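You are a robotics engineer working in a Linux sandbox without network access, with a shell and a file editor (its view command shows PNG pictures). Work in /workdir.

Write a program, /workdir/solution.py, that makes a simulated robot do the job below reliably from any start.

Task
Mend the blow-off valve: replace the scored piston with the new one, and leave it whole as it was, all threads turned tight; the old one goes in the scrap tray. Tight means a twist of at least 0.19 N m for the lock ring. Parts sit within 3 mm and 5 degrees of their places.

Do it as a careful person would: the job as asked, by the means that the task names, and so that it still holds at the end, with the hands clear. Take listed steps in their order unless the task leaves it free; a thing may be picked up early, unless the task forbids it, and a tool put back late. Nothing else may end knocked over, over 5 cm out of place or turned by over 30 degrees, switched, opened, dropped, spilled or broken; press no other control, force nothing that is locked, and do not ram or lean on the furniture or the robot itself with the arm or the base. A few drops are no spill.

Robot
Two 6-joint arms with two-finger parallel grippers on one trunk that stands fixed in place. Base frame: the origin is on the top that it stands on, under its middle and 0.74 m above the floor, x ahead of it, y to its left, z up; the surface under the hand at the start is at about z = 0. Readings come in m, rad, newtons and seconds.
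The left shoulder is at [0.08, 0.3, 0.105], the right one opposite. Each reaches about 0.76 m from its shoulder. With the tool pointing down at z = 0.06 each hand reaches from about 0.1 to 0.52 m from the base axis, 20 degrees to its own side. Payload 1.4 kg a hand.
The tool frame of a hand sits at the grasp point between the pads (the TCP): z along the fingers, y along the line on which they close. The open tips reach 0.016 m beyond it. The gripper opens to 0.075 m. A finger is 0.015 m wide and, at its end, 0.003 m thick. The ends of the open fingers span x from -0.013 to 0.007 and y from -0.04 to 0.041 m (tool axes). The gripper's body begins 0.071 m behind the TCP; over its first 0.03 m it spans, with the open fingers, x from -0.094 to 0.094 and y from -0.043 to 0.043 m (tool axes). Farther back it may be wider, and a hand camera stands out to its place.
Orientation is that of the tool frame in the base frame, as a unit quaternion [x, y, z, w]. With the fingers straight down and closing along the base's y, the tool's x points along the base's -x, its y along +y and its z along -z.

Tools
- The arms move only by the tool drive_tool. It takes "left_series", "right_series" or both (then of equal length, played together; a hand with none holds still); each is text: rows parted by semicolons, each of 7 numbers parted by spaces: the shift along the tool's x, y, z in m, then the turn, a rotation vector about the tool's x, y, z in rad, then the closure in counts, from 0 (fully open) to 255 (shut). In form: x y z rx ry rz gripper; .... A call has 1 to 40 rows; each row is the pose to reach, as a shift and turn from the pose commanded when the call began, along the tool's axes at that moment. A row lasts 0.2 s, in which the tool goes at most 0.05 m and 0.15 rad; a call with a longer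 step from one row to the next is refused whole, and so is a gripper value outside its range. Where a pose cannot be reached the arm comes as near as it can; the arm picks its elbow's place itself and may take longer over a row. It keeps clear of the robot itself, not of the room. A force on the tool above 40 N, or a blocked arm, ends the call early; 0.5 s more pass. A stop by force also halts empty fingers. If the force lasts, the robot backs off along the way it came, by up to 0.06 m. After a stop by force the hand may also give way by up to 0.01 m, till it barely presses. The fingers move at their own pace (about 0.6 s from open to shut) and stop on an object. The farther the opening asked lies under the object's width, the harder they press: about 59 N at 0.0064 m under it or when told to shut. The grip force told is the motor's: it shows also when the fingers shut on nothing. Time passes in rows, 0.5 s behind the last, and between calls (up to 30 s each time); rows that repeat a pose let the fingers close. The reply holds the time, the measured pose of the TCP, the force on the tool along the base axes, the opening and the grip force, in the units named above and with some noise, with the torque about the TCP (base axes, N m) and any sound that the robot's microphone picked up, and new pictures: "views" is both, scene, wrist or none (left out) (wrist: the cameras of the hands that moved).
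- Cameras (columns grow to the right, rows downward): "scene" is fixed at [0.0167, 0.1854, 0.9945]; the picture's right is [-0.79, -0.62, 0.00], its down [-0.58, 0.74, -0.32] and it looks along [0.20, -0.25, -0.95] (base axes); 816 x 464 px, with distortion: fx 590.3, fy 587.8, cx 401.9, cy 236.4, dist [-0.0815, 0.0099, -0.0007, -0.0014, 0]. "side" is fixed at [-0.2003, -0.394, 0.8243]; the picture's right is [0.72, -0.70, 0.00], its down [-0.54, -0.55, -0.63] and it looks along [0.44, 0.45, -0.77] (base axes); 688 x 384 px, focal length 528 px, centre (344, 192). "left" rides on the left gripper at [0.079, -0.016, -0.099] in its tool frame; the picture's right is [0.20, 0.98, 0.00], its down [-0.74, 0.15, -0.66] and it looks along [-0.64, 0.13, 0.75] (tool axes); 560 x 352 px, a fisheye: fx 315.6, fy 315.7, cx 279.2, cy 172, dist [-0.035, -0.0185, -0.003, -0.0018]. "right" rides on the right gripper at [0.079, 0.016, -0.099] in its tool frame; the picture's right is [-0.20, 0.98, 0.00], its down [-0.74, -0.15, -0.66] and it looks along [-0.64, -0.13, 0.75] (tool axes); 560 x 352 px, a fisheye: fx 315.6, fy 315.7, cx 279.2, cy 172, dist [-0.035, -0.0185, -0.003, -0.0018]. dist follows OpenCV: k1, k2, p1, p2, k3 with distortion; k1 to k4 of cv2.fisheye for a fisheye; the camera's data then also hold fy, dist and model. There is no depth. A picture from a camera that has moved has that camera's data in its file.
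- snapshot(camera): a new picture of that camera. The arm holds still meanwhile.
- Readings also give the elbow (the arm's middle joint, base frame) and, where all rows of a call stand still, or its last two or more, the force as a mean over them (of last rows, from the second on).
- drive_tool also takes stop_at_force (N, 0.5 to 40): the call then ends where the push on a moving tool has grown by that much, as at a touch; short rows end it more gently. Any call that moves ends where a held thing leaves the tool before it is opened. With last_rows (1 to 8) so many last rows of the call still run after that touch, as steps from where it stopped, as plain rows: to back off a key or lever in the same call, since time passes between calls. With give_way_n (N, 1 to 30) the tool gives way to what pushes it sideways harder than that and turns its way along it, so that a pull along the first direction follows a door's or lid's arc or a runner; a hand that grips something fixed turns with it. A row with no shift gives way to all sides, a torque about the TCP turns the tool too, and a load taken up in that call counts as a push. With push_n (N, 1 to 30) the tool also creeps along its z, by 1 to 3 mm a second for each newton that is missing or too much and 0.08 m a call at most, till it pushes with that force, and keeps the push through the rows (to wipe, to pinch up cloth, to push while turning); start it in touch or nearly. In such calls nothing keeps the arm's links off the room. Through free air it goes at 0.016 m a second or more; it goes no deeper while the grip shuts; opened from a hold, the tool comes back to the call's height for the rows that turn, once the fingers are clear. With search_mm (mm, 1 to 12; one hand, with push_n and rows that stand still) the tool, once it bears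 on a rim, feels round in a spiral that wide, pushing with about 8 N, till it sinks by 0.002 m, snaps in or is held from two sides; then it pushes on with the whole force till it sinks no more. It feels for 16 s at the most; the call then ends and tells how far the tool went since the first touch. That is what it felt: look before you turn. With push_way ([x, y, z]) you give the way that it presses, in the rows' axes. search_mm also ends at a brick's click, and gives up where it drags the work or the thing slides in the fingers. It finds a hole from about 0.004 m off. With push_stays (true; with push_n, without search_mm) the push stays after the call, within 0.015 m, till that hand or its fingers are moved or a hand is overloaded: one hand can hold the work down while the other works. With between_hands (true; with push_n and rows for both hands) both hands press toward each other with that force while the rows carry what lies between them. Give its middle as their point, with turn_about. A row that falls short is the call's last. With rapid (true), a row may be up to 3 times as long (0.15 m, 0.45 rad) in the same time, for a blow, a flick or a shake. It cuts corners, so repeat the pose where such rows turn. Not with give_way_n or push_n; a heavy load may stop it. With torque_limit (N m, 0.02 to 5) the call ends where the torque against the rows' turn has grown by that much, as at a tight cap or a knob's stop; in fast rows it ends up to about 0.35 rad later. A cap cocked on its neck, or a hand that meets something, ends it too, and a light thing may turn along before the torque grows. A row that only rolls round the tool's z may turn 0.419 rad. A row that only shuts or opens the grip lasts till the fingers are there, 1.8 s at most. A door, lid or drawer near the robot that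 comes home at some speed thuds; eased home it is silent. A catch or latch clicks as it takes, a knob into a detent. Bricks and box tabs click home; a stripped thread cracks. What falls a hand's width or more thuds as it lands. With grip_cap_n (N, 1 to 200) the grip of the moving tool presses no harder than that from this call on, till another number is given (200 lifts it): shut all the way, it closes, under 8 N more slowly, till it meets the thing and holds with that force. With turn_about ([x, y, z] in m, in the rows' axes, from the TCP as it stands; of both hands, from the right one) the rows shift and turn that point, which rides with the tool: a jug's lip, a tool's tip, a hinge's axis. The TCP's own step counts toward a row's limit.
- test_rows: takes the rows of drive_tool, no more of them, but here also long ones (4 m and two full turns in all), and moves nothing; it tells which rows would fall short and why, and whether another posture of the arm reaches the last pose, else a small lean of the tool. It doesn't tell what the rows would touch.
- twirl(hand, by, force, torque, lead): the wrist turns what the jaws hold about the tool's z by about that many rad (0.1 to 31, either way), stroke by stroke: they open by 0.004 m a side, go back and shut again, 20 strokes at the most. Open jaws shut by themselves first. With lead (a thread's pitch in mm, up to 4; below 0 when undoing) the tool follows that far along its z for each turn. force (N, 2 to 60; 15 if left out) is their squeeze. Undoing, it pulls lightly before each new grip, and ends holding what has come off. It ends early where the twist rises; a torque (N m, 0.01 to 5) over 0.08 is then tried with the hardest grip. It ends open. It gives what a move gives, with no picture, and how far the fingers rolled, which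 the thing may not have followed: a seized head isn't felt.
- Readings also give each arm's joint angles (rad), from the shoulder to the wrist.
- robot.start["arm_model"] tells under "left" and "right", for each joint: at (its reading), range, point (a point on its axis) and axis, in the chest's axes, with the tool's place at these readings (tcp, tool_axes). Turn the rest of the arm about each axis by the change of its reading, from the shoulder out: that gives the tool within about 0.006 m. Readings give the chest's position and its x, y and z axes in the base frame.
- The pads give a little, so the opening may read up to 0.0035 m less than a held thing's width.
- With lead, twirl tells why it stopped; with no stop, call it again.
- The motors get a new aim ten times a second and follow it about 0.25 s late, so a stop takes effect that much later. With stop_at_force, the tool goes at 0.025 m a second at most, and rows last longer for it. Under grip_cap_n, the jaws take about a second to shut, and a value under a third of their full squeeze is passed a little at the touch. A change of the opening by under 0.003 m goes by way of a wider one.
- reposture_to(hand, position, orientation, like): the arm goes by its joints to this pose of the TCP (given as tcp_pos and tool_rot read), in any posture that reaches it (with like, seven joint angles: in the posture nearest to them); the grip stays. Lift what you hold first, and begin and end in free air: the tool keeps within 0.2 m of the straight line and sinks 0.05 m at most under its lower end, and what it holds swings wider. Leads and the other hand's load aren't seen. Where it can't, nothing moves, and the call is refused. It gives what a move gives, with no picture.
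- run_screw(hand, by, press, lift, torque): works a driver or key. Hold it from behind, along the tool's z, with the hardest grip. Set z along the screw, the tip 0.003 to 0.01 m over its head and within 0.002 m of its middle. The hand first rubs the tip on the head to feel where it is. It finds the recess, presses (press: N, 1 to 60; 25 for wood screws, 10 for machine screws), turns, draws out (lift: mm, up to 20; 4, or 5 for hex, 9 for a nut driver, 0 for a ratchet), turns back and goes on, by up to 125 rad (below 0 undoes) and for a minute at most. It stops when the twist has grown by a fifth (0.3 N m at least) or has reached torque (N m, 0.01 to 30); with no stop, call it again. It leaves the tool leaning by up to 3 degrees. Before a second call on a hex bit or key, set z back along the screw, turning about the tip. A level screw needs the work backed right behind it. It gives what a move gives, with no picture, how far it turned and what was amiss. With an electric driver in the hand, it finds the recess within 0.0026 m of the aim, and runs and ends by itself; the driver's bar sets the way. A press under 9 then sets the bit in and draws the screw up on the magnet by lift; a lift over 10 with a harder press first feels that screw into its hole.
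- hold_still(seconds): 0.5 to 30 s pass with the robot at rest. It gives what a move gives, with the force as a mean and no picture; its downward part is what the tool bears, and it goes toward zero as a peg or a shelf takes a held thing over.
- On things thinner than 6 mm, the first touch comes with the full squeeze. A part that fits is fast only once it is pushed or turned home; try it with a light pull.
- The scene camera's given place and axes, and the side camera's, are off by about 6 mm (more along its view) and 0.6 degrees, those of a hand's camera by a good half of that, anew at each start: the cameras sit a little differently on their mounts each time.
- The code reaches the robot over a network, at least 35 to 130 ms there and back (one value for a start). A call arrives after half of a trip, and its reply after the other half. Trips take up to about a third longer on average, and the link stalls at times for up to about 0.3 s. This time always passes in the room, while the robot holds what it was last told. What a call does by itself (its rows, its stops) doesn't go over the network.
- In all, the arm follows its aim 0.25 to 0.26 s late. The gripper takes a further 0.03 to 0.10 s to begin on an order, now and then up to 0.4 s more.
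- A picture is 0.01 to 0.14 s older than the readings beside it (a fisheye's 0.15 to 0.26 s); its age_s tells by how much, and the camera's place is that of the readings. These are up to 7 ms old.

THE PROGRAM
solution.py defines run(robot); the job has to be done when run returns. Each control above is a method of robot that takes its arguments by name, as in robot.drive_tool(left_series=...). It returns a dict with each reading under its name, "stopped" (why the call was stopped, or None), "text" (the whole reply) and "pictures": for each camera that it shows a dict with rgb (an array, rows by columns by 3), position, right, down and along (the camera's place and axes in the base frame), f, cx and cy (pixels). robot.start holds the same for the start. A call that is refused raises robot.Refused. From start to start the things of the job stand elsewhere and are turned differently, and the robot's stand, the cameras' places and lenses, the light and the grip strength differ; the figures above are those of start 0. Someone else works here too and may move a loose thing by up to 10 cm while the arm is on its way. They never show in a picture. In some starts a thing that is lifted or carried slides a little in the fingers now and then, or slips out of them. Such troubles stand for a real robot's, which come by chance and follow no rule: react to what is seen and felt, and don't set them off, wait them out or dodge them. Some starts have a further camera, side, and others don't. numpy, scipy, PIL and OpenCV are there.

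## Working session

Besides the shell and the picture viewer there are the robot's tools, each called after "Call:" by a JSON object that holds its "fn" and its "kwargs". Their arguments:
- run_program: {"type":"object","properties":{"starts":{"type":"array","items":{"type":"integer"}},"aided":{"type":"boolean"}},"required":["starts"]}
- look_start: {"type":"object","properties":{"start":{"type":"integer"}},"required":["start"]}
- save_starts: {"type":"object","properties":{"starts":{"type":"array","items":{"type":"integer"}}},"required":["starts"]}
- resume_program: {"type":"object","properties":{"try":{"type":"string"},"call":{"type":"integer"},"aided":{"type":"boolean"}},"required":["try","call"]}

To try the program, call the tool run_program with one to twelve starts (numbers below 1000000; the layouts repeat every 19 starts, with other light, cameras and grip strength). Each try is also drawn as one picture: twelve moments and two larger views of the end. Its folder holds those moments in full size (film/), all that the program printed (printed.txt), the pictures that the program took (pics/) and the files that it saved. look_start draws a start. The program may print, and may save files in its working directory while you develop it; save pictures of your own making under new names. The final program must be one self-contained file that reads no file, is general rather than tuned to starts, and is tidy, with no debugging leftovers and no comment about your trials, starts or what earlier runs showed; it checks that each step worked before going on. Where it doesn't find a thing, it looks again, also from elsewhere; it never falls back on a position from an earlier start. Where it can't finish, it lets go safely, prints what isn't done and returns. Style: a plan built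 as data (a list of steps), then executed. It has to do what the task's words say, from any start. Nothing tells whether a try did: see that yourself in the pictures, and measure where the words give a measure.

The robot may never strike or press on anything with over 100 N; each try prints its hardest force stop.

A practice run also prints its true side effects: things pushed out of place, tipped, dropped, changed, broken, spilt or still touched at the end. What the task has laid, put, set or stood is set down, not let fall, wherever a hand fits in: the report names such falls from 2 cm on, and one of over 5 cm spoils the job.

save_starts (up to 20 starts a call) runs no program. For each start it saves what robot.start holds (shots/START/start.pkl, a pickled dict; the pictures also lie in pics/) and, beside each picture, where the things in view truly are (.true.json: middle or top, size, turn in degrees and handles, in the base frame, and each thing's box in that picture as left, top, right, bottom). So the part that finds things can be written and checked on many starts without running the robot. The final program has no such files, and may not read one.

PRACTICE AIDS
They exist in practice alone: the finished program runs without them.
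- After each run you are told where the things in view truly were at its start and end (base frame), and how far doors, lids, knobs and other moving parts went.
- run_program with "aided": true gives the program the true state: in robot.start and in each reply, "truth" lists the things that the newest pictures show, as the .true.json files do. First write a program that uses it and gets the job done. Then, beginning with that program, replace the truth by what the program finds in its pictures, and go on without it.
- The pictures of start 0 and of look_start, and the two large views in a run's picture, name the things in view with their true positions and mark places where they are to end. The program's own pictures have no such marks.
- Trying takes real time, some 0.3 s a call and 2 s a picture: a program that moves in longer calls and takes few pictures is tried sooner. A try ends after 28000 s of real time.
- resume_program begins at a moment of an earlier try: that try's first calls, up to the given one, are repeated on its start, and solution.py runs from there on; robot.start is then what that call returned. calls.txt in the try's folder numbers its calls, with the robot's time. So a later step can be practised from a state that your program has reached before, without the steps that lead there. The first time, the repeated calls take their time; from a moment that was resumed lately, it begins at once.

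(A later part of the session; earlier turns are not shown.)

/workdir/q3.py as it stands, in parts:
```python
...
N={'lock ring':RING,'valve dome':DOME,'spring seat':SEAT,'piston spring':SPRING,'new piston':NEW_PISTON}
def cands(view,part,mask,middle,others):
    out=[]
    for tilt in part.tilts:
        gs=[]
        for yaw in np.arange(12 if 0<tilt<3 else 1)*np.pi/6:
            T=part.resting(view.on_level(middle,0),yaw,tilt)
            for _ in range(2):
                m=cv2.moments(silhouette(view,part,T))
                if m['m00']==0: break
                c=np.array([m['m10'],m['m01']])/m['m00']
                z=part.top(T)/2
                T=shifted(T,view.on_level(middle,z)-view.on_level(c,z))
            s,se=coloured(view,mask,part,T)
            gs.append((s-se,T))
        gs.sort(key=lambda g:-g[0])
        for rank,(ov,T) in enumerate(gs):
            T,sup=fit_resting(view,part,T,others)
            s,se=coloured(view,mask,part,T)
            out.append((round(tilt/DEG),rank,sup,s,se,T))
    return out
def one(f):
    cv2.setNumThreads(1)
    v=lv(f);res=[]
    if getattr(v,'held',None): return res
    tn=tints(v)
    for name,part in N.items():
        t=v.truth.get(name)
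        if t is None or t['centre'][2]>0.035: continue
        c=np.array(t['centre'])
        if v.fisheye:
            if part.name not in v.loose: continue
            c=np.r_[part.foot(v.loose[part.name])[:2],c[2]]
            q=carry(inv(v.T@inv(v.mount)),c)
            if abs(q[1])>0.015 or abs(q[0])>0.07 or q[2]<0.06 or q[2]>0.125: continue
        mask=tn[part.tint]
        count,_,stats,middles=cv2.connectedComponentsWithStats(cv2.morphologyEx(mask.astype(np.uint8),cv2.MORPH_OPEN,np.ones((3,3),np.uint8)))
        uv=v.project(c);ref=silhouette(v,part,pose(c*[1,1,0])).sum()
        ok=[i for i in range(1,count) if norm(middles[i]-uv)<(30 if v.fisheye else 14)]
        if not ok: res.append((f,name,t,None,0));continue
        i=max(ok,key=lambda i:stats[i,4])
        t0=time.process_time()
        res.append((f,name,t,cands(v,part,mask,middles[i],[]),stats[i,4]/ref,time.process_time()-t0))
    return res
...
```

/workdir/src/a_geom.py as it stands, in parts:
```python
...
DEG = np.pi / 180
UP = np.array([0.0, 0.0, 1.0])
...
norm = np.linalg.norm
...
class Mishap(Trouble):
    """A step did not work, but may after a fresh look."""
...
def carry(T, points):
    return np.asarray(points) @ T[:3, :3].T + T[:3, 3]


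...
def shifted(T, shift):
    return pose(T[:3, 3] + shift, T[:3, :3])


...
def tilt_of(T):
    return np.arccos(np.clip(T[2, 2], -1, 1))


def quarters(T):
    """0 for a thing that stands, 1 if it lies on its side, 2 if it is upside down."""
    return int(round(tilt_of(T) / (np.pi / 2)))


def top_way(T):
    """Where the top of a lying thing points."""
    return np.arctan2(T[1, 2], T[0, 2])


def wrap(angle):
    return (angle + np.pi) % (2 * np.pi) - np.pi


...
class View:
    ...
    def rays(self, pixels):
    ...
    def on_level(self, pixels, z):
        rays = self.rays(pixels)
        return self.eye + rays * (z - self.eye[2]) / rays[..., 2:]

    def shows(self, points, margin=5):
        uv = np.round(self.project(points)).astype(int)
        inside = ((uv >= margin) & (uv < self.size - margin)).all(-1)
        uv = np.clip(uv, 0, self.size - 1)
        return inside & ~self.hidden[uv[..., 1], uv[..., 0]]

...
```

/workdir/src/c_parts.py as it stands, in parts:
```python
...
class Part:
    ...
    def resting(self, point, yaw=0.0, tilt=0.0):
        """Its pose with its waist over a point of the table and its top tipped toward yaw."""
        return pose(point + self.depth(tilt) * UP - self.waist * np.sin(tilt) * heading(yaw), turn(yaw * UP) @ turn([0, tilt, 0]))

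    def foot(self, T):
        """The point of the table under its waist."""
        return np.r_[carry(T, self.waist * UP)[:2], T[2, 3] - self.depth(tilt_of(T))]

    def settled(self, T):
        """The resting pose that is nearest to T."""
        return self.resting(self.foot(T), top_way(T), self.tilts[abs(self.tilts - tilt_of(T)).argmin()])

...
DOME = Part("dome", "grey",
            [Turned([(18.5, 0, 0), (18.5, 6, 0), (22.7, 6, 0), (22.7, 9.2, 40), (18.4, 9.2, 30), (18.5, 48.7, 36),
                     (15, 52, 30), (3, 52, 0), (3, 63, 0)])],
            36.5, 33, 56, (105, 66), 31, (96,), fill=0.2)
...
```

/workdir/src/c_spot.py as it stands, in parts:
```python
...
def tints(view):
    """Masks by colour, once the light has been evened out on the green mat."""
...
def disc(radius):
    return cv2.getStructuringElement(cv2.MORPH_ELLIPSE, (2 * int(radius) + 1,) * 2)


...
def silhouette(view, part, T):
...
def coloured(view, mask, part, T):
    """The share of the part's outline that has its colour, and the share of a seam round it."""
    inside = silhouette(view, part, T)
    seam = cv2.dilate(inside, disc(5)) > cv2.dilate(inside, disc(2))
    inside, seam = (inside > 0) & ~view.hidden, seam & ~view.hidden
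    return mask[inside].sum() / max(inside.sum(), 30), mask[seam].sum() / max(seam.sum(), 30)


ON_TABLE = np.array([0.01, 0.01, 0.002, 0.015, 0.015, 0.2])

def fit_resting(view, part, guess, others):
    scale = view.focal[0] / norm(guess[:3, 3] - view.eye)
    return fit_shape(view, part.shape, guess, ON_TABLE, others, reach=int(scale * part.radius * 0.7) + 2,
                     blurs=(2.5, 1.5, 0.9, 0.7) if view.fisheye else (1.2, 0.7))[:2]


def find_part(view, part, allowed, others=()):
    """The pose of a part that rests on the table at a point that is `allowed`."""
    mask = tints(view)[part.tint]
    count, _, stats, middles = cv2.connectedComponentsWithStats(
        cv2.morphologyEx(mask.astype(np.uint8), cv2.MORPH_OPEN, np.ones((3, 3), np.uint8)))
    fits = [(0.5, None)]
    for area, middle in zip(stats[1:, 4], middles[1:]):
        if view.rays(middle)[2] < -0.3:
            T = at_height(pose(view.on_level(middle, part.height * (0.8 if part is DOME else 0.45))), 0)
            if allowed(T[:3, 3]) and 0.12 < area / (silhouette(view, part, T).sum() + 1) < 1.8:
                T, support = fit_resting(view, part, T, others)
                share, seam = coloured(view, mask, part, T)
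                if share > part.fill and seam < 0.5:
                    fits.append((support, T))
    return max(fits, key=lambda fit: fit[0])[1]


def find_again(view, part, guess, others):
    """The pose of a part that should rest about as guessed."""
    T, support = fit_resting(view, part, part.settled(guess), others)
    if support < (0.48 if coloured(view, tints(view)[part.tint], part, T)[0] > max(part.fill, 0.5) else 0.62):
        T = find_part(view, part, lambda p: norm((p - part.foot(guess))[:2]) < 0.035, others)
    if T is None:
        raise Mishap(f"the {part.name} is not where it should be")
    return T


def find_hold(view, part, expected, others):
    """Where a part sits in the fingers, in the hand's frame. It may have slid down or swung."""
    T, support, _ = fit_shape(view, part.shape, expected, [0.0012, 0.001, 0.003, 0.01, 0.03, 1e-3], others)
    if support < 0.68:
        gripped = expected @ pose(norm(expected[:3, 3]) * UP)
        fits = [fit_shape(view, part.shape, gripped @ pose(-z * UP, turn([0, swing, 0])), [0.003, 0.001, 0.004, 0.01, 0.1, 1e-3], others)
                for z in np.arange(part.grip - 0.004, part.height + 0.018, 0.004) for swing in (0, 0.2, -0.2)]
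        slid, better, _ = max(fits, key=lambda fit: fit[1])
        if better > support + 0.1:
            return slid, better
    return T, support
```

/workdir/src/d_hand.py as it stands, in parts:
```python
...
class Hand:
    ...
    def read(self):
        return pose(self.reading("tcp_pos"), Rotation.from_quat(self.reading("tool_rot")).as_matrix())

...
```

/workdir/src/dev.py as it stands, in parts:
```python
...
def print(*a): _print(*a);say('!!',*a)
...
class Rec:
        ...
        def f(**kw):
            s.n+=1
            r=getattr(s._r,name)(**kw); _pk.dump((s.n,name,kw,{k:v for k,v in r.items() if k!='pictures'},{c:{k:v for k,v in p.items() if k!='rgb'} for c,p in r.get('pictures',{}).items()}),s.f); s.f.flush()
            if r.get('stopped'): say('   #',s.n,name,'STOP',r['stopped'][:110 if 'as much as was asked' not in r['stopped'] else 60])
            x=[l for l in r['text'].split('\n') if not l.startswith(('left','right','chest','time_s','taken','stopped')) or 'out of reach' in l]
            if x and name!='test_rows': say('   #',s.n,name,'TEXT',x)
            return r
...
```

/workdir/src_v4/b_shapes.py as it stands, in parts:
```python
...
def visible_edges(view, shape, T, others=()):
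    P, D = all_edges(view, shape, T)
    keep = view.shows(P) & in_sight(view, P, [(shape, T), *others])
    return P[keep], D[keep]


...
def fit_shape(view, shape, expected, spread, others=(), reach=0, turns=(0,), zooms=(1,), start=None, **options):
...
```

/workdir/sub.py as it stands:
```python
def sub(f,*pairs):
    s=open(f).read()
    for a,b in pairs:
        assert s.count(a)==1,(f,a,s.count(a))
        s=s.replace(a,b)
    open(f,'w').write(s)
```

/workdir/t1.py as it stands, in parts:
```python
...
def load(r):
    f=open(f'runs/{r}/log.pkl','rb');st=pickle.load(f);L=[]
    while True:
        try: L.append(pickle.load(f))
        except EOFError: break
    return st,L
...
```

View /workdir/v/m.png

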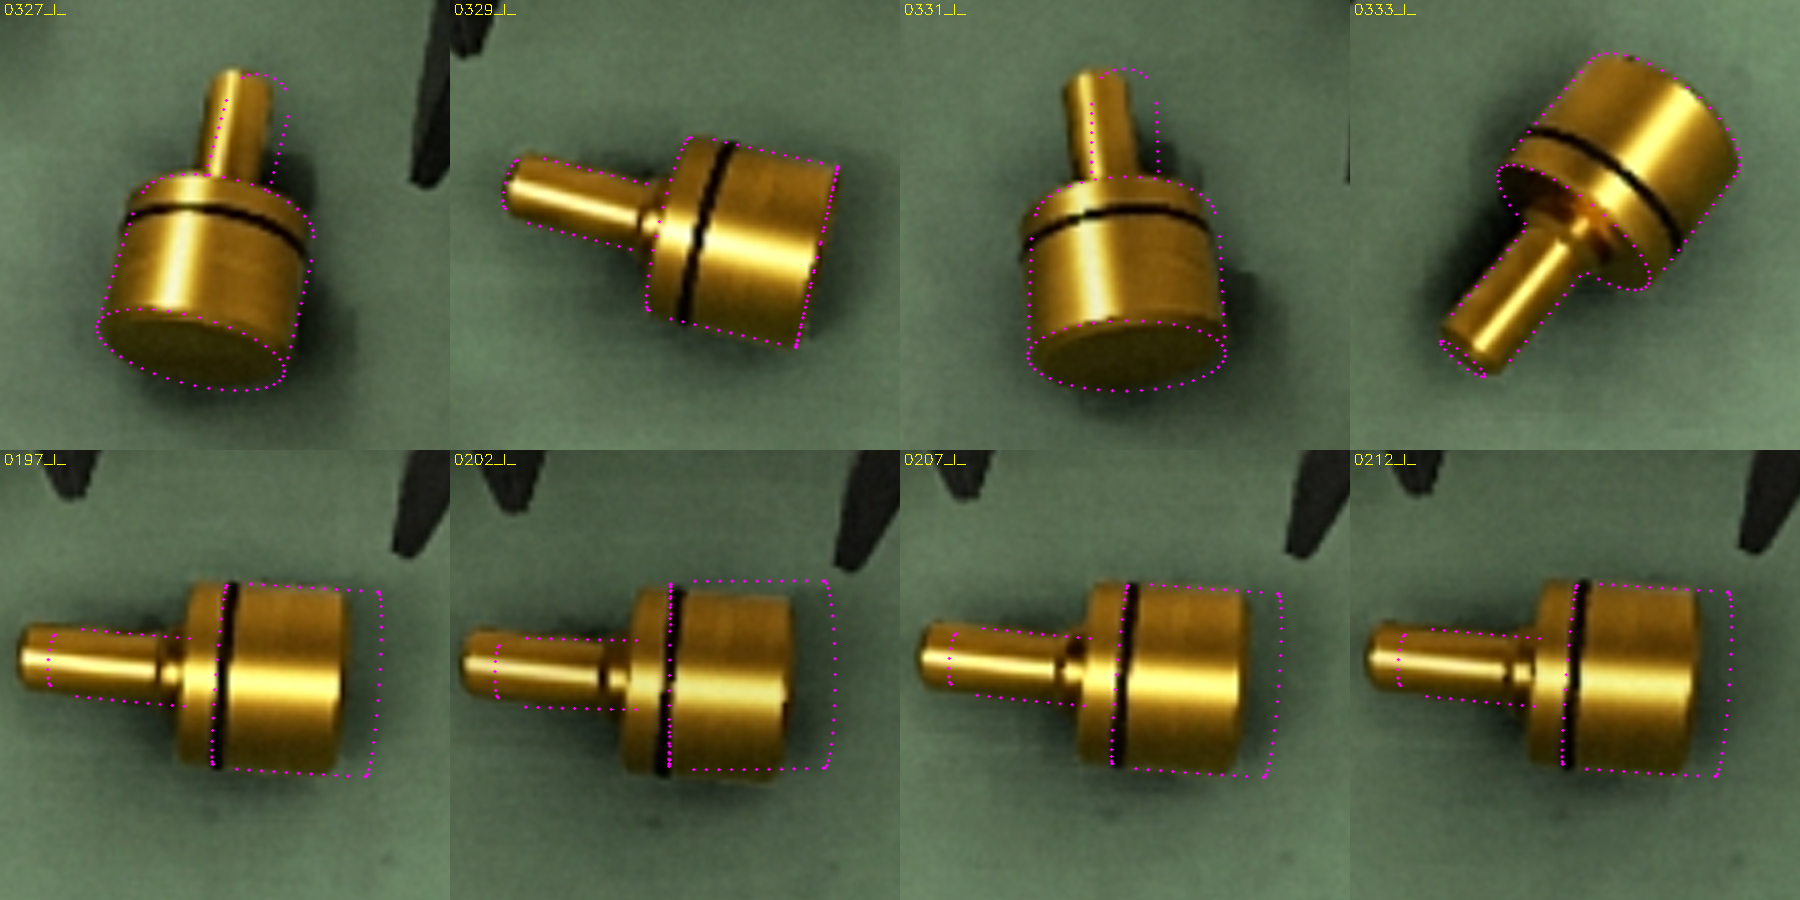

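```bash
cd /workdir; python3 - <<'E'
from sub import sub
s=open('src/c_spot.py').read()
a=s.index('def fit_resting');b=s.index('def find_hold')
s=s[:a]+'''def fit_resting(view, part, guess, others):
    scale = view.focal[0] / norm(guess[:3, 3] - view.eye)
    return fit_shape(view, part.shape, guess, ON_TABLE, others, reach=int(scale * part.radius * 0.7) + 2,
                     turns=np.linspace(-0.2, 0.2, 5) if quarters(guess) == 1 else (0,),
                     blurs=(2.5, 1.5, 0.9, 0.7) if view.fisheye else (1.2, 0.7))[:2]


def guesses(view, part, pixel):
    """The ways in which a part may rest on the table with its middle at a pixel."""
    for tilt in part.tilts:
        for yaw in np.arange(12 if np.sin(tilt) > 0.5 else 1) * np.pi / 6:
            T = part.resting(np.zeros(3), yaw, tilt)
            middle = carry(T, part.height * (0.8 if part is DOME and not tilt else 0.45) * UP)
            yield shifted(T, view.on_level(pixel, middle[2]) - middle)


def find_part(view, part, allowed, others=()):
    """The pose of a part that rests on the table, whichever way up, at a point that is `allowed`."""
    mask = tints(view)[part.tint]
    spots = cv2.morphologyEx(mask.astype(np.uint8), cv2.MORPH_OPEN, np.ones((3, 3), np.uint8))
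    _, _, stats, middles = cv2.connectedComponentsWithStats(cv2.morphologyEx(spots, cv2.MORPH_CLOSE, disc(3 if view.fisheye else 1)))
    fits = [(0.0, None)]
    for area, middle in zip(stats[1:, 4], middles[1:]):
        for T in guesses(view, part, middle) if view.rays(middle)[2] < -0.3 else ():
            if allowed(part.foot(T)) and 0.12 < area / (silhouette(view, part, T).sum() + 1) < 1.8:
                T, support = fit_resting(view, part, T, others)
                share, seam = coloured(view, mask, part, T)
                if support > 0.5 and share > part.fill and seam < 0.5:
                    fits.append((support, T))
    return max(fits, key=lambda fit: fit[0])[1]


def find_again(view, part, guess, others):
    """The pose of a part that should rest about as guessed."""
    T, support = fit_resting(view, part, part.settled(guess), others)
    if support < (0.48 if coloured(view, tints(view)[part.tint], part, T)[0] > max(part.fill, 0.5) else 0.62):
        T = find_part(view, part, lambda p: norm((p - part.foot(guess))[:2]) < 0.035, others)
    if T is None:
        raise Mishap(f"the {part.name} is not where it should be")
    return T


'''+s[b:]
open('src/c_spot.py','w').write(s)
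s=open('q3.py').read()
a=s.index('def cands');b=s.index('def one')
s=s[:a]+'''def cands(view,part,mask,middle,others):
    out=[]
    for T in guesses(view,part,middle):
        tilt=tilt_of(T)
        T,sup=fit_resting(view,part,T,others)
        s,se=coloured(view,mask,part,T)
        out.append((round(tilt/DEG),len(visible_edges(view,part.shape,T)[0]),sup,s,se,T))
    return out
'''+s[b:]
s=s.replace("cv2.morphologyEx(mask.astype(np.uint8),cv2.MORPH_OPEN,np.ones((3,3),np.uint8))","cv2.morphologyEx(cv2.morphologyEx(mask.astype(np.uint8),cv2.MORPH_OPEN,np.ones((3,3),np.uint8)),cv2.MORPH_CLOSE,disc(3 if v.fisheye else 1))")
s=s.replace("if abs(q[1])>0.015 or abs(q[0])>0.07 or q[2]<0.06 or q[2]>0.125: continue","if (abs(q[1])>0.015 or abs(q[0])>0.07 or q[2]<0.06 or q[2]>0.125) and not ('019' in f and t['tilt']>20 and v.shows(c,25) and norm(c-v.eye)<0.27): continue")
open('q3.py','w').write(s)
E
time python3 q3.py
cat > q4.py <<'E'
from ov import *
R=pickle.load(open('q3.pkl','rb'))
WAY={'lock ring':87,'valve dome':-87,'spring seat':64,'piston spring':115,'new piston':74}
def right(n,t,c):
    if abs(c[0]-t['tilt'])>20: return False
    if not 60<c[0]<120: return True
    d=abs(wrap(top_way(c[5])-WAY[n]*DEG))
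    return d<0.5 or n=='piston spring' and d>2.6
for label,sc in [('sup',lambda c:c[2]),('sup+col',lambda c:c[2]+0.3*(c[3]-c[4])),('log.3',lambda c:c[2]+0.3*np.log(c[1])+0.3*(c[3]-c[4])),('log.4',lambda c:c[2]+0.4*np.log(c[1])+0.3*(c[3]-c[4]))]:
  print('=====',label)
  for cam in 'l_r_','scene':
    for name in WAY:
      M={}
      for f,n,t,C,ar,*tt in R:
        if n!=name or (('scene' in f or 'side' in f)!=(cam=='scene')) or C is None: continue
        good=[sc(c) for c in C if right(n,t,c)];bad=[sc(c) for c in C if not right(n,t,c)]
        M.setdefault(round(t['tilt']/90),[]).append(max(good,default=-9)-max(bad))
      print(cam,name,{k:np.sort(v)[:6] for k,v in M.items()})
print([r[0] for r in R if r[3] is None],np.mean([r[5] for r in R if r[3] is not None]))
E
python3 q4.py
```

```text
251
===== sup
l_r_ lock ring {0: array([0.12, 0.13, 0.14, 0.15, 0.16, 0.17]), 1: array([-0.03,  0.02,  0.03,  0.03,  0.04,  0.06]), 2: array([0.13, 0.14, 0.14, 0.16])}
l_r_ valve dome {0: array([0.2 , 0.22, 0.22, 0.22, 0.27, 0.28]), 1: array([0.16, 0.17, 0.18, 0.18, 0.2 , 0.21])}
l_r_ spring seat {0: array([0.13, 0.13, 0.14, 0.14, 0.14, 0.15]), 1: array([-0.05, -0.05,  0.07,  0.07,  0.08,  0.08]), 2: array([-0.08, -0.08, -0.07, -0.02])}
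l_r_ piston spring {0: array([0.2 , 0.21, 0.21, 0.21, 0.22, 0.22]), 1: array([0.11, 0.12, 0.13, 0.2 , 0.24])}
l_r_ new piston {0: array([0.17, 0.25, 0.25, 0.25, 0.26, 0.28]), 1: array([-0.01,  0.07,  0.17,  0.18,  0.21,  0.22])}
scene lock ring {1: array([0.04, 0.07]), 2: array([0.06, 0.07]), 0: array([-0.21, -0.2 , -0.19, -0.19, -0.19,  0.15])}
scene valve dome {1: array([-0.04, -0.01,  0.01,  0.02]), 0: array([0.14, 0.15, 0.16, 0.17, 0.17])}
scene spring seat {1: array([-0.06, -0.02]), 2: array([-0.08, -0.06]), 0: array([0.15, 0.15, 0.16, 0.16, 0.17])}
scene piston spring {1: array([0.09, 0.09, 0.1 , 0.11]), 0: array([0.17, 0.18, 0.19, 0.2 , 0.2 ])}
scene new piston {1: array([0.1 , 0.1 , 0.18, 0.18, 0.19, 0.19]), 0: array([0.15, 0.16, 0.18, 0.19, 0.22, 0.22])}
===== sup+col
l_r_ lock ring {0: array([0.12, 0.13, 0.14, 0.15, 0.16, 0.17]), 1: array([-0.03,  0.02,  0.03,  0.03,  0.03,  0.05]), 2: array([0.12, 0.13, 0.14, 0.16])}
l_r_ valve dome {0: array([0.22, 0.25, 0.27, 0.27, 0.33, 0.33]), 1: array([0.19, 0.2 , 0.21, 0.22, 0.22, 0.23])}
l_r_ spring seat {0: array([0.12, 0.13, 0.13, 0.14, 0.14, 0.15]), 1: array([-0.05, -0.05,  0.07,  0.07,  0.08,  0.08]), 2: array([-0.08, -0.07, -0.07, -0.02])}
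l_r_ piston spring {0: array([0.27, 0.3 , 0.33, 0.33, 0.33, 0.35]), 1: array([0.13, 0.2 , 0.26, 0.34, 0.36])}
l_r_ new piston {0: array([0.2 , 0.27, 0.28, 0.29, 0.3 , 0.32]), 1: array([0.02, 0.11, 0.25, 0.25, 0.26, 0.3 ])}
scene lock ring {1: array([0.05, 0.08]), 2: array([0.06, 0.1 ]), 0: array([-0.27, -0.26, -0.26, -0.26, -0.26,  0.15])}
scene valve dome {1: array([-0.05,  0.01,  0.04,  0.08]), 0: array([0.17, 0.19, 0.19, 0.2 , 0.2 ])}
scene spring seat {1: array([-0.06, -0.02]), 2: array([-0.07, -0.06]), 0: array([0.17, 0.17, 0.18, 0.18, 0.18])}
scene piston spring {1: array([0.14, 0.16, 0.18, 0.18]), 0: array([0.24, 0.25, 0.26, 0.27, 0.27])}
scene new piston {1: array([0.12, 0.13, 0.19, 0.2 , 0.21, 0.23]), 0: array([0.19, 0.19, 0.22, 0.22, 0.28, 0.29])}
===== log.3
l_r_ lock ring {0: array([0.09, 0.11, 0.12, 0.13, 0.15, 0.15]), 1: array([-0.03,  0.02,  0.03,  0.03,  0.03,  0.05]), 2: array([0.14, 0.14, 0.16, 0.18])}
l_r_ valve dome {0: array([0.18, 0.4 , 0.41, 0.42, 0.43, 0.43]), 1: array([-0.09,  0.08,  0.09,  0.13,  0.17,  0.22])}
l_r_ spring seat {0: array([0.04, 0.04, 0.05, 0.06, 0.06, 0.06]), 1: array([-0.02, -0.01,  0.02,  0.02,  0.04,  0.04]), 2: array([0.  , 0.01, 0.01, 0.06])}
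l_r_ piston spring {0: array([0.27, 0.3 , 0.33, 0.33, 0.33, 0.35]), 1: array([0.05, 0.16, 0.23, 0.3 , 0.36])}
l_r_ new piston {0: array([0.23, 0.31, 0.31, 0.31, 0.32, 0.34]), 1: array([-0.04,  0.03,  0.17,  0.23,  0.29,  0.3 ])}
scene lock ring {1: array([0.05, 0.08]), 2: array([0.06, 0.12]), 0: array([-0.33, -0.32, -0.32, -0.32, -0.32,  0.1 ])}
scene valve dome {1: array([0.02, 0.13, 0.15, 0.19]), 0: array([0.31, 0.31, 0.31, 0.32, 0.33])}
scene spring seat {1: array([-0.01,  0.  ]), 2: array([0.01, 0.02]), 0: array([0.09, 0.09, 0.09, 0.1 , 0.1 ])}
scene piston spring {1: array([0.14, 0.16, 0.17, 0.19]), 0: array([0.23, 0.24, 0.25, 0.26, 0.26])}
scene new piston {1: array([0.07, 0.07, 0.19, 0.2 , 0.2 , 0.22]), 0: array([0.21, 0.22, 0.25, 0.25, 0.29, 0.3 ])}
===== log.4
l_r_ lock ring {0: array([0.09, 0.1 , 0.11, 0.12, 0.14, 0.14]), 1: array([-0.03,  0.02,  0.03,  0.03,  0.03,  0.05]), 2: array([0.15, 0.15, 0.16, 0.19])}
l_r_ valve dome {0: array([0.11, 0.41, 0.42, 0.43, 0.43, 0.44]), 1: array([-0.19,  0.03,  0.03,  0.08,  0.14,  0.19])}
l_r_ spring seat {0: array([0.01, 0.02, 0.03, 0.03, 0.03, 0.04]), 1: array([-0.01, -0.01, -0.01,  0.01,  0.02,  0.03]), 2: array([0.03, 0.04, 0.04, 0.09])}
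l_r_ piston spring {0: array([0.27, 0.3 , 0.33, 0.33, 0.33, 0.35]), 1: array([0.05, 0.16, 0.23, 0.3 , 0.36])}
l_r_ new piston {0: array([0.24, 0.31, 0.32, 0.33, 0.33, 0.35]), 1: array([-0.07,  0.  ,  0.14,  0.22,  0.3 ,  0.3 ])}
scene lock ring {1: array([0.06, 0.08]), 2: array([0.06, 0.13]), 0: array([-0.35, -0.34, -0.34, -0.34, -0.34,  0.08])}
scene valve dome {1: array([0.02, 0.13, 0.19, 0.23]), 0: array([0.31, 0.31, 0.31, 0.32, 0.33])}
scene spring seat {1: array([-0.02,  0.01]), 2: array([0.04, 0.05]), 0: array([0.06, 0.07, 0.07, 0.07, 0.07])}
scene piston spring {1: array([0.14, 0.16, 0.17, 0.19]), 0: array([0.23, 0.24, 0.25, 0.26, 0.26])}
scene new piston {1: array([0.05, 0.06, 0.19, 0.19, 0.2 , 0.22]), 0: array([0.22, 0.23, 0.25, 0.26, 0.29, 0.3 ])}
['runs/019_start31/views/0397_l_.pkl', 'runs/019_start31/views/0397_l_.pkl', 'runs/019_start31/views/0399_l_.pkl', 'runs/019_start31/views/0399_l_.pkl'] 1.183271561076923
real	2m34.015s
user	4m5.353s
sys	0m59.818s
```

```bash
cd /workdir; sed -i "s/^for label,sc in .*/for label,sc in [('%.2f'%k,lambda c,k=k:(c[2]-k)*c[1]\/100) for k in (0.35,0.45,0.5,0.55)]:/" q4.py; python3 q4.py | grep -v "^scene"; python3 - <<'E'
from ov import *
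R=pickle.load(open('q3.pkl','rb'))
for f,n,t,C,ar,*tt in R:
    if C and '019' in f and '_l_' in f and (n=='spring seat' or n=='new piston' or n=='lock ring' and t['tilt']==90):
        print(f[-12:],n,t['tilt'],'%.2f'%ar,[(c[0],c[1],round(c[2],2),round(c[3]-c[4],2),round(top_way(c[5])/DEG)) for c in sorted(C,key=lambda c:-c[2])[:5]])
E
```

```text
===== 0.35
l_r_ lock ring {0: array([0.13, 0.15, 0.16, 0.18, 0.2 , 0.2 ]), 1: array([-0.04,  0.02,  0.03,  0.04,  0.05,  0.08]), 2: array([0.2 , 0.21, 0.22, 0.24])}
l_r_ valve dome {0: array([0.04, 0.4 , 0.4 , 0.4 , 0.41, 0.42]), 1: array([-0.05,  0.04,  0.11,  0.15,  0.16,  0.21])}
l_r_ spring seat {0: array([0.01, 0.01, 0.02, 0.03, 0.03, 0.03]), 1: array([-0.02, -0.01,  0.  ,  0.02,  0.02,  0.02]), 2: array([0.04, 0.05, 0.05, 0.09])}
l_r_ piston spring {0: array([0.23, 0.24, 0.24, 0.24, 0.25, 0.26]), 1: array([0.05, 0.08, 0.12, 0.18, 0.28])}
l_r_ new piston {0: array([0.2 , 0.28, 0.28, 0.29, 0.31, 0.32]), 1: array([-0.04, -0.  ,  0.09,  0.19,  0.21,  0.23])}
===== 0.45
l_r_ lock ring {0: array([0.14, 0.16, 0.17, 0.18, 0.21, 0.21]), 1: array([-0.04,  0.02,  0.04,  0.04,  0.05,  0.08]), 2: array([0.19, 0.2 , 0.21, 0.23])}
l_r_ valve dome {0: array([0.06, 0.33, 0.34, 0.34, 0.35, 0.36]), 1: array([0.01, 0.1 , 0.16, 0.17, 0.21, 0.24])}
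l_r_ spring seat {0: array([0.03, 0.04, 0.04, 0.05, 0.05, 0.05]), 1: array([-0.01,  0.01,  0.01,  0.01,  0.03,  0.03]), 2: array([0.02, 0.02, 0.03, 0.07])}
l_r_ piston spring {0: array([0.23, 0.24, 0.24, 0.24, 0.25, 0.26]), 1: array([0.05, 0.08, 0.12, 0.18, 0.28])}
l_r_ new piston {0: array([0.19, 0.27, 0.28, 0.28, 0.3 , 0.31]), 1: array([-0.02,  0.02,  0.12,  0.18,  0.22,  0.23])}
===== 0.50
l_r_ lock ring {0: array([0.14, 0.16, 0.18, 0.19, 0.21, 0.22]), 1: array([-0.04,  0.02,  0.04,  0.04,  0.05,  0.08]), 2: array([0.19, 0.2 , 0.21, 0.23])}
l_r_ valve dome {0: array([0.06, 0.3 , 0.3 , 0.31, 0.32, 0.33]), 1: array([0.04, 0.12, 0.18, 0.18, 0.23, 0.25])}
l_r_ spring seat {0: array([0.04, 0.05, 0.06, 0.06, 0.06, 0.07]), 1: array([-0.01, -0.  ,  0.02,  0.02,  0.03,  0.04]), 2: array([0.  , 0.01, 0.02, 0.06])}
l_r_ piston spring {0: array([0.23, 0.24, 0.24, 0.24, 0.25, 0.26]), 1: array([0.05, 0.08, 0.12, 0.18, 0.28])}
l_r_ new piston {0: array([0.18, 0.27, 0.27, 0.27, 0.29, 0.31]), 1: array([-0.01,  0.04,  0.13,  0.18,  0.22,  0.23])}
===== 0.55
l_r_ lock ring {0: array([0.15, 0.17, 0.18, 0.19, 0.21, 0.23]), 1: array([-0.04,  0.02,  0.04,  0.04,  0.05,  0.08]), 2: array([0.18, 0.2 , 0.21, 0.22])}
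l_r_ valve dome {0: array([0.06, 0.27, 0.27, 0.27, 0.29, 0.29]), 1: array([0.07, 0.15, 0.2 , 0.2 , 0.23, 0.24])}
l_r_ spring seat {0: array([0.05, 0.06, 0.07, 0.08, 0.08, 0.08]), 1: array([-0.02, -0.01,  0.03,  0.03,  0.04,  0.04]), 2: array([-0.01, -0.  ,  0.  ,  0.05])}
l_r_ piston spring {0: array([0.23, 0.24, 0.24, 0.24, 0.25, 0.26]), 1: array([0.05, 0.08, 0.12, 0.18, 0.28])}
l_r_ new piston {0: array([0.18, 0.26, 0.27, 0.27, 0.28, 0.3 ]), 1: array([-0.  ,  0.05,  0.15,  0.17,  0.22,  0.23])}
['runs/019_start31/views/0397_l_.pkl', 'runs/019_start31/views/0397_l_.pkl', 'runs/019_start31/views/0399_l_.pkl', 'runs/019_start31/views/0399_l_.pkl'] 1.183271561076923
/0183_l_.pkl spring seat 0 0.91 [(0, 77, np.float64(0.8), np.float64(0.92), 24), (180, 101, np.float64(0.65), np.float64(0.92), -157), (90, 82, np.float64(0.55), np.float64(0.82), 139), (90, 77, np.float64(0.53), np.float64(0.93), 99), (90, 77, np.float64(0.52), np.float64(0.81), 132)]
/0206_l_.pkl spring seat 90 0.71 [(90, 82, np.float64(0.84), np.float64(0.84), -116), (90, 82, np.float64(0.84), np.float64(0.84), -116), (90, 96, np.float64(0.79), np.float64(0.83), 64), (90, 96, np.float64(0.78), np.float64(0.83), 64), (0, 77, np.float64(0.59), np.float64(0.69), 53)]
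/0208_l_.pkl spring seat 90 0.58 [(90, 90, np.float64(0.78), np.float64(0.93), 64), (90, 90, np.float64(0.78), np.float64(0.93), 65), (90, 87, np.float64(0.67), np.float64(0.79), -115), (90, 92, np.float64(0.65), np.float64(0.8), -115), (90, 92, np.float64(0.61), np.float64(0.84), 53)]
/0210_l_.pkl spring seat 90 0.72 [(90, 84, np.float64(0.84), np.float64(0.88), -116), (90, 84, np.float64(0.84), np.float64(0.88), -116), (90, 94, np.float64(0.79), np.float64(0.87), 64), (90, 94, np.float64(0.79), np.float64(0.86), 64), (0, 77, np.float64(0.58), np.float64(0.7), 121)]
/0212_l_.pkl spring seat 90 0.69 [(90, 84, np.float64(0.83), np.float64(0.83), 64), (90, 84, np.float64(0.83), np.float64(0.83), 64), (90, 94, np.float64(0.76), np.float64(0.82), -116), (90, 94, np.float64(0.75), np.float64(0.82), -116), (90, 84, np.float64(0.6), np.float64(0.83), 60)]
/0236_l_.pkl lock ring 90 0.91 [(90, 130, np.float64(0.64), np.float64(0.78), 87), (90, 130, np.float64(0.61), np.float64(0.8), -93), (90, 128, np.float64(0.52), np.float64(0.76), 79), (90, 124, np.float64(0.44), np.float64(0.7), -105), (180, 142, np.float64(0.42), np.float64(0.64), 7)]
/0238_l_.pkl lock ring 90 0.60 [(90, 123, np.float64(0.74), np.float64(0.91), 86), (90, 123, np.float64(0.72), np.float64(0.91), -94), (90, 123, np.float64(0.43), np.float64(0.52), -73), (90, 62, np.float64(0.34), np.float64(0.42), 106), (90, 123, np.float64(0.34), np.float64(0.55), -110)]
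/0240_l_.pkl lock ring 90 0.94 [(90, 130, np.float64(0.65), np.float64(0.77), 87), (90, 130, np.float64(0.59), np.float64(0.8), -94), (90, 130, np.float64(0.53), np.float64(0.78), 79), (90, 130, np.float64(0.49), np.float64(0.74), -104), (180, 142, np.float64(0.46), np.float64(0.61), -98)]
/0242_l_.pkl lock ring 90 0.84 [(90, 123, np.float64(0.68), np.float64(0.98), 87), (90, 123, np.float64(0.61), np.float64(0.98), -93), (0, 134, np.float64(0.42), np.float64(0.6), -2), (90, 123, np.float64(0.4), np.float64(0.57), 73), (90, 130, np.float64(0.38), np.float64(0.66), -68)]
/0280_l_.pkl lock ring 90 0.92 [(90, 123, np.float64(0.68), np.float64(0.74), 86), (90, 123, np.float64(0.65), np.float64(0.74), -94), (90, 128, np.float64(0.51), np.float64(0.8), -102), (90, 123, np.float64(0.48), np.float64(0.47), 107), (90, 132, np.float64(0.47), np.float64(0.83), 75)]
/0283_l_.pkl lock ring 90 1.20 [(90, 120, np.float64(0.55), np.float64(0.62), -89), (90, 122, np.float64(0.51), np.float64(0.62), 91), (90, 96, np.float64(0.51), np.float64(0.55), 176), (180, 104, np.float64(0.48), np.float64(0.25), -17), (90, 100, np.float64(0.48), np.float64(0.44), 150)]
/0299_l_.pkl spring seat 90 0.76 [(90, 77, np.float64(0.82), np.float64(0.81), 65), (90, 77, np.float64(0.82), np.float64(0.82), 65), (90, 77, np.float64(0.81), np.float64(0.8), 64), (90, 101, np.float64(0.72), np.float64(0.8), -115), (90, 101, np.float64(0.72), np.float64(0.8), -115)]
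/0301_l_.pkl lock ring 90 0.86 [(90, 122, np.float64(0.69), np.float64(0.72), 86), (90, 123, np.float64(0.66), np.float64(0.72), -94), (90, 113, np.float64(0.58), np.float64(0.8), -101), (90, 109, np.float64(0.57), np.float64(0.83), 78), (90, 109, np.float64(0.43), np.float64(0.55), -179)]
/0303_l_.pkl lock ring 90 0.98 [(90, 132, np.float64(0.73), np.float64(0.58), 86), (90, 129, np.float64(0.6), np.float64(0.58), -94), (90, 113, np.float64(0.52), np.float64(0.11), -35), (0, 136, np.float64(0.5), np.float64(0.41), -70), (180, 142, np.float64(0.49), np.float64(0.32), 66)]
/0305_l_.pkl spring seat 90 0.78 [(90, 77, np.float64(0.81), np.float64(0.82), 65), (90, 77, np.float64(0.81), np.float64(0.82), 64), (90, 101, np.float64(0.71), np.float64(0.82), -116), (90, 101, np.float64(0.71), np.float64(0.82), -115), (0, 77, np.float64(0.61), np.float64(0.76), -163)]
/0308_l_.pkl lock ring 90 0.97 [(90, 140, np.float64(0.74), np.float64(0.61), 87), (90, 134, np.float64(0.61), np.float64(0.62), -93), (0, 136, np.float64(0.56), np.float64(0.35), 62), (90, 134, np.float64(0.52), np.float64(0.72), -109), (90, 77, np.float64(0.52), np.float64(0.24), -8)]
/0308_l_.pkl new piston 0 0.90 [(0, 112, np.float64(0.8), np.float64(0.88), -55), (90, 98, np.float64(0.54), np.float64(0.82), 28), (90, 100, np.float64(0.45), np.float64(0.65), 3), (90, 112, np.float64(0.43), np.float64(0.62), -157), (90, 100, np.float64(0.41), np.float64(0.65), 47)]
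/0327_l_.pkl spring seat 90 0.50 [(90, 90, np.float64(0.78), np.float64(0.64), 66), (90, 90, np.float64(0.74), np.float64(0.81), 63), (90, 94, np.float64(0.68), np.float64(0.6), -109), (90, 89, np.float64(0.66), np.float64(0.58), -112), (90, 92, np.float64(0.63), np.float64(0.35), 73)]
/0327_l_.pkl new piston 90 1.08 [(90, 102, np.float64(0.78), np.float64(0.87), 73), (90, 102, np.float64(0.78), np.float64(0.87), 73), (0, 110, np.float64(0.56), np.float64(0.76), 47), (90, 102, np.float64(0.4), np.float64(0.46), 18), (90, 112, np.float64(0.4), np.float64(0.39), -102)]
/0329_l_.pkl new piston 90 1.00 [(90, 110, np.float64(0.8), np.float64(0.82), 74), (90, 110, np.float64(0.5), np.float64(0.52), 72), (0, 110, np.float64(0.38), np.float64(0.57), -68), (90, 103, np.float64(0.38), np.float64(0.12), -99), (90, 110, np.float64(0.37), np.float64(0.21), -117)]
/0331_l_.pkl lock ring 90 0.89 [(90, 116, np.float64(0.73), np.float64(0.5), 87), (90, 112, np.float64(0.57), np.float64(0.5), -93), (90, 125, np.float64(0.52), np.float64(0.26), -1), (90, 125, np.float64(0.51), np.float64(0.2), -180), (90, 121, np.float64(0.5), np.float64(0.57), -107)]
/0331_l_.pkl new piston 90 1.07 [(90, 102, np.float64(0.81), np.float64(0.88), 73), (90, 102, np.float64(0.77), np.float64(0.88), 73), (0, 110, np.float64(0.52), np.float64(0.47), 144), (90, 112, np.float64(0.42), np.float64(0.37), -111), (90, 103, np.float64(0.4), np.float64(0.27), 160)]
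/0333_l_.pkl new piston 90 1.09 [(90, 112, np.float64(0.79), np.float64(0.85), 72), (90, 112, np.float64(0.66), np.float64(0.84), 74), (90, 104, np.float64(0.47), np.float64(0.26), -100), (0, 110, np.float64(0.46), np.float64(0.31), -179), (90, 108, np.float64(0.45), np.float64(0.4), -107)]
/0340_l_.pkl spring seat 90 0.70 [(90, 82, np.float64(0.82), np.float64(0.82), 64), (90, 82, np.float64(0.82), np.float64(0.82), 65), (90, 82, np.float64(0.81), np.float64(0.82), 64), (90, 96, np.float64(0.73), np.float64(0.81), -116), (90, 96, np.float64(0.73), np.float64(0.81), -115)]
/0343_l_.pkl spring seat 90 0.64 [(90, 92, np.float64(0.71), np.float64(0.85), 64), (90, 90, np.float64(0.61), np.float64(0.85), -116), (0, 71, np.float64(0.54), np.float64(0.6), -73), (90, 90, np.float64(0.51), np.float64(0.86), -111), (90, 90, np.float64(0.5), np.float64(0.34), 135)]
/0343_l_.pkl new piston 90 0.88 [(90, 98, np.float64(0.78), np.float64(0.81), 70), (90, 88, np.float64(0.61), np.float64(0.53), -10), (90, 106, np.float64(0.55), np.float64(0.55), 87), (90, 100, np.float64(0.53), np.float64(0.04), -119), (90, 112, np.float64(0.52), np.float64(0.5), -179)]
/0347_l_.pkl spring seat 90 0.66 [(90, 92, np.float64(0.76), np.float64(0.84), 64), (90, 90, np.float64(0.67), np.float64(0.84), -116), (90, 92, np.float64(0.61), np.float64(0.85), 68), (90, 90, np.float64(0.5), np.float64(0.73), -104), (90, 92, np.float64(0.48), np.float64(0.34), -18)]
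/0347_l_.pkl new piston 90 0.80 [(90, 85, np.float64(0.67), np.float64(0.73), 66), (90, 91, np.float64(0.61), np.float64(0.64), 91), (90, 112, np.float64(0.6), np.float64(0.6), -111), (90, 80, np.float64(0.59), np.float64(0.56), -8), (90, 91, np.float64(0.59), np.float64(0.64), 92)]
/0351_l_.pkl spring seat 90 0.65 [(90, 92, np.float64(0.75), np.float64(0.83), 64), (90, 90, np.float64(0.68), np.float64(0.83), -117), (90, 92, np.float64(0.66), np.float64(0.84), 66), (90, 90, np.float64(0.5), np.float64(0.82), -108), (90, 90, np.float64(0.47), np.float64(0.36), 167)]
/0351_l_.pkl new piston 90 0.79 [(90, 83, np.float64(0.78), np.float64(0.82), 69), (90, 75, np.float64(0.6), np.float64(0.57), 4), (90, 91, np.float64(0.6), np.float64(0.62), 91), (90, 112, np.float64(0.59), np.float64(0.59), -112), (90, 86, np.float64(0.58), np.float64(0.45), 111)]
/0355_l_.pkl spring seat 90 0.65 [(90, 92, np.float64(0.77), np.float64(0.83), 64), (90, 90, np.float64(0.69), np.float64(0.84), -117), (90, 90, np.float64(0.53), np.float64(0.77), -107), (0, 73, np.float64(0.49), np.float64(0.37), 154), (90, 90, np.float64(0.49), np.float64(0.32), 162)]
/0359_l_.pkl spring seat 90 0.65 [(90, 92, np.float64(0.77), np.float64(0.83), 64), (90, 90, np.float64(0.68), np.float64(0.84), -116), (90, 90, np.float64(0.59), np.float64(0.83), -113), (0, 71, np.float64(0.49), np.float64(0.57), 87), (90, 92, np.float64(0.46), np.float64(0.36), -20)]
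/0359_l_.pkl new piston 90 0.79 [(90, 75, np.float64(0.61), np.float64(0.52), 5), (90, 90, np.float64(0.6), np.float64(0.63), 90), (90, 112, np.float64(0.59), np.float64(0.6), -112), (90, 87, np.float64(0.58), np.float64(0.69), 65), (90, 90, np.float64(0.56), np.float64(0.62), 93)]
/0382_l_.pkl spring seat 180 0.87 [(0, 77, np.float64(0.86), np.float64(0.87), 51), (180, 101, np.float64(0.79), np.float64(0.87), -74), (90, 77, np.float64(0.58), np.float64(0.92), 109), (90, 77, np.float64(0.57), np.float64(0.91), 100), (90, 90, np.float64(0.55), np.float64(0.53), 180)]
/0384_l_.pkl spring seat 180 0.92 [(0, 77, np.float64(0.86), np.float64(0.92), 142), (180, 101, np.float64(0.79), np.float64(0.92), -53), (90, 96, np.float64(0.55), np.float64(0.87), -38), (90, 94, np.float64(0.52), np.float64(0.86), -55), (90, 82, np.float64(0.51), np.float64(0.77), 144)]
/0386_l_.pkl spring seat 180 0.93 [(0, 77, np.float64(0.86), np.float64(0.93), -136), (180, 101, np.float64(0.78), np.float64(0.94), 52), (90, 96, np.float64(0.55), np.float64(0.84), 27), (90, 94, np.float64(0.52), np.float64(0.82), 48), (90, 94, np.float64(0.51), np.float64(0.82), 9)]
/0388_l_.pkl spring seat 180 0.95 [(0, 77, np.float64(0.84), np.float64(0.93), 66), (180, 101, np.float64(0.81), np.float64(0.93), -119), (90, 84, np.float64(0.57), np.float64(0.79), 60), (90, 84, np.float64(0.55), np.float64(0.73), 91), (90, 96, np.float64(0.53), np.float64(0.89), -111)]
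/0392_l_.pkl lock ring 90 0.99 [(90, 138, np.float64(0.7), np.float64(0.63), 87), (90, 134, np.float64(0.6), np.float64(0.63), -93), (90, 123, np.float64(0.51), np.float64(0.28), 0), (90, 123, np.float64(0.48), np.float64(0.25), 38), (90, 134, np.float64(0.48), np.float64(0.59), -108)]
/0395_l_.pkl lock ring 90 1.25 [(90, 127, np.float64(0.74), np.float64(0.61), 87), (90, 125, np.float64(0.56), np.float64(0.6), -93), (90, 115, np.float64(0.44), np.float64(0.53), -112), (90, 123, np.float64(0.44), np.float64(0.44), -57), (90, 126, np.float64(0.43), np.float64(0.47), 122)]
/0413_l_.pkl new piston 90 0.90 [(90, 110, np.float64(0.8), np.float64(0.82), 72), (90, 110, np.float64(0.8), np.float64(0.82), 73), (90, 110, np.float64(0.59), np.float64(0.54), -108), (90, 91, np.float64(0.5), np.float64(0.33), 50), (90, 94, np.float64(0.5), np.float64(0.5), -38)]
/0197_l_.pkl new piston 90 1.06 [(90, 91, np.float64(0.8), np.float64(0.84), 81), (90, 91, np.float64(0.79), np.float64(0.84), 81), (0, 110, np.float64(0.47), np.float64(0.63), -60), (90, 103, np.float64(0.41), np.float64(0.31), -98), (90, 102, np.float64(0.39), np.float64(0.49), -7)]
```

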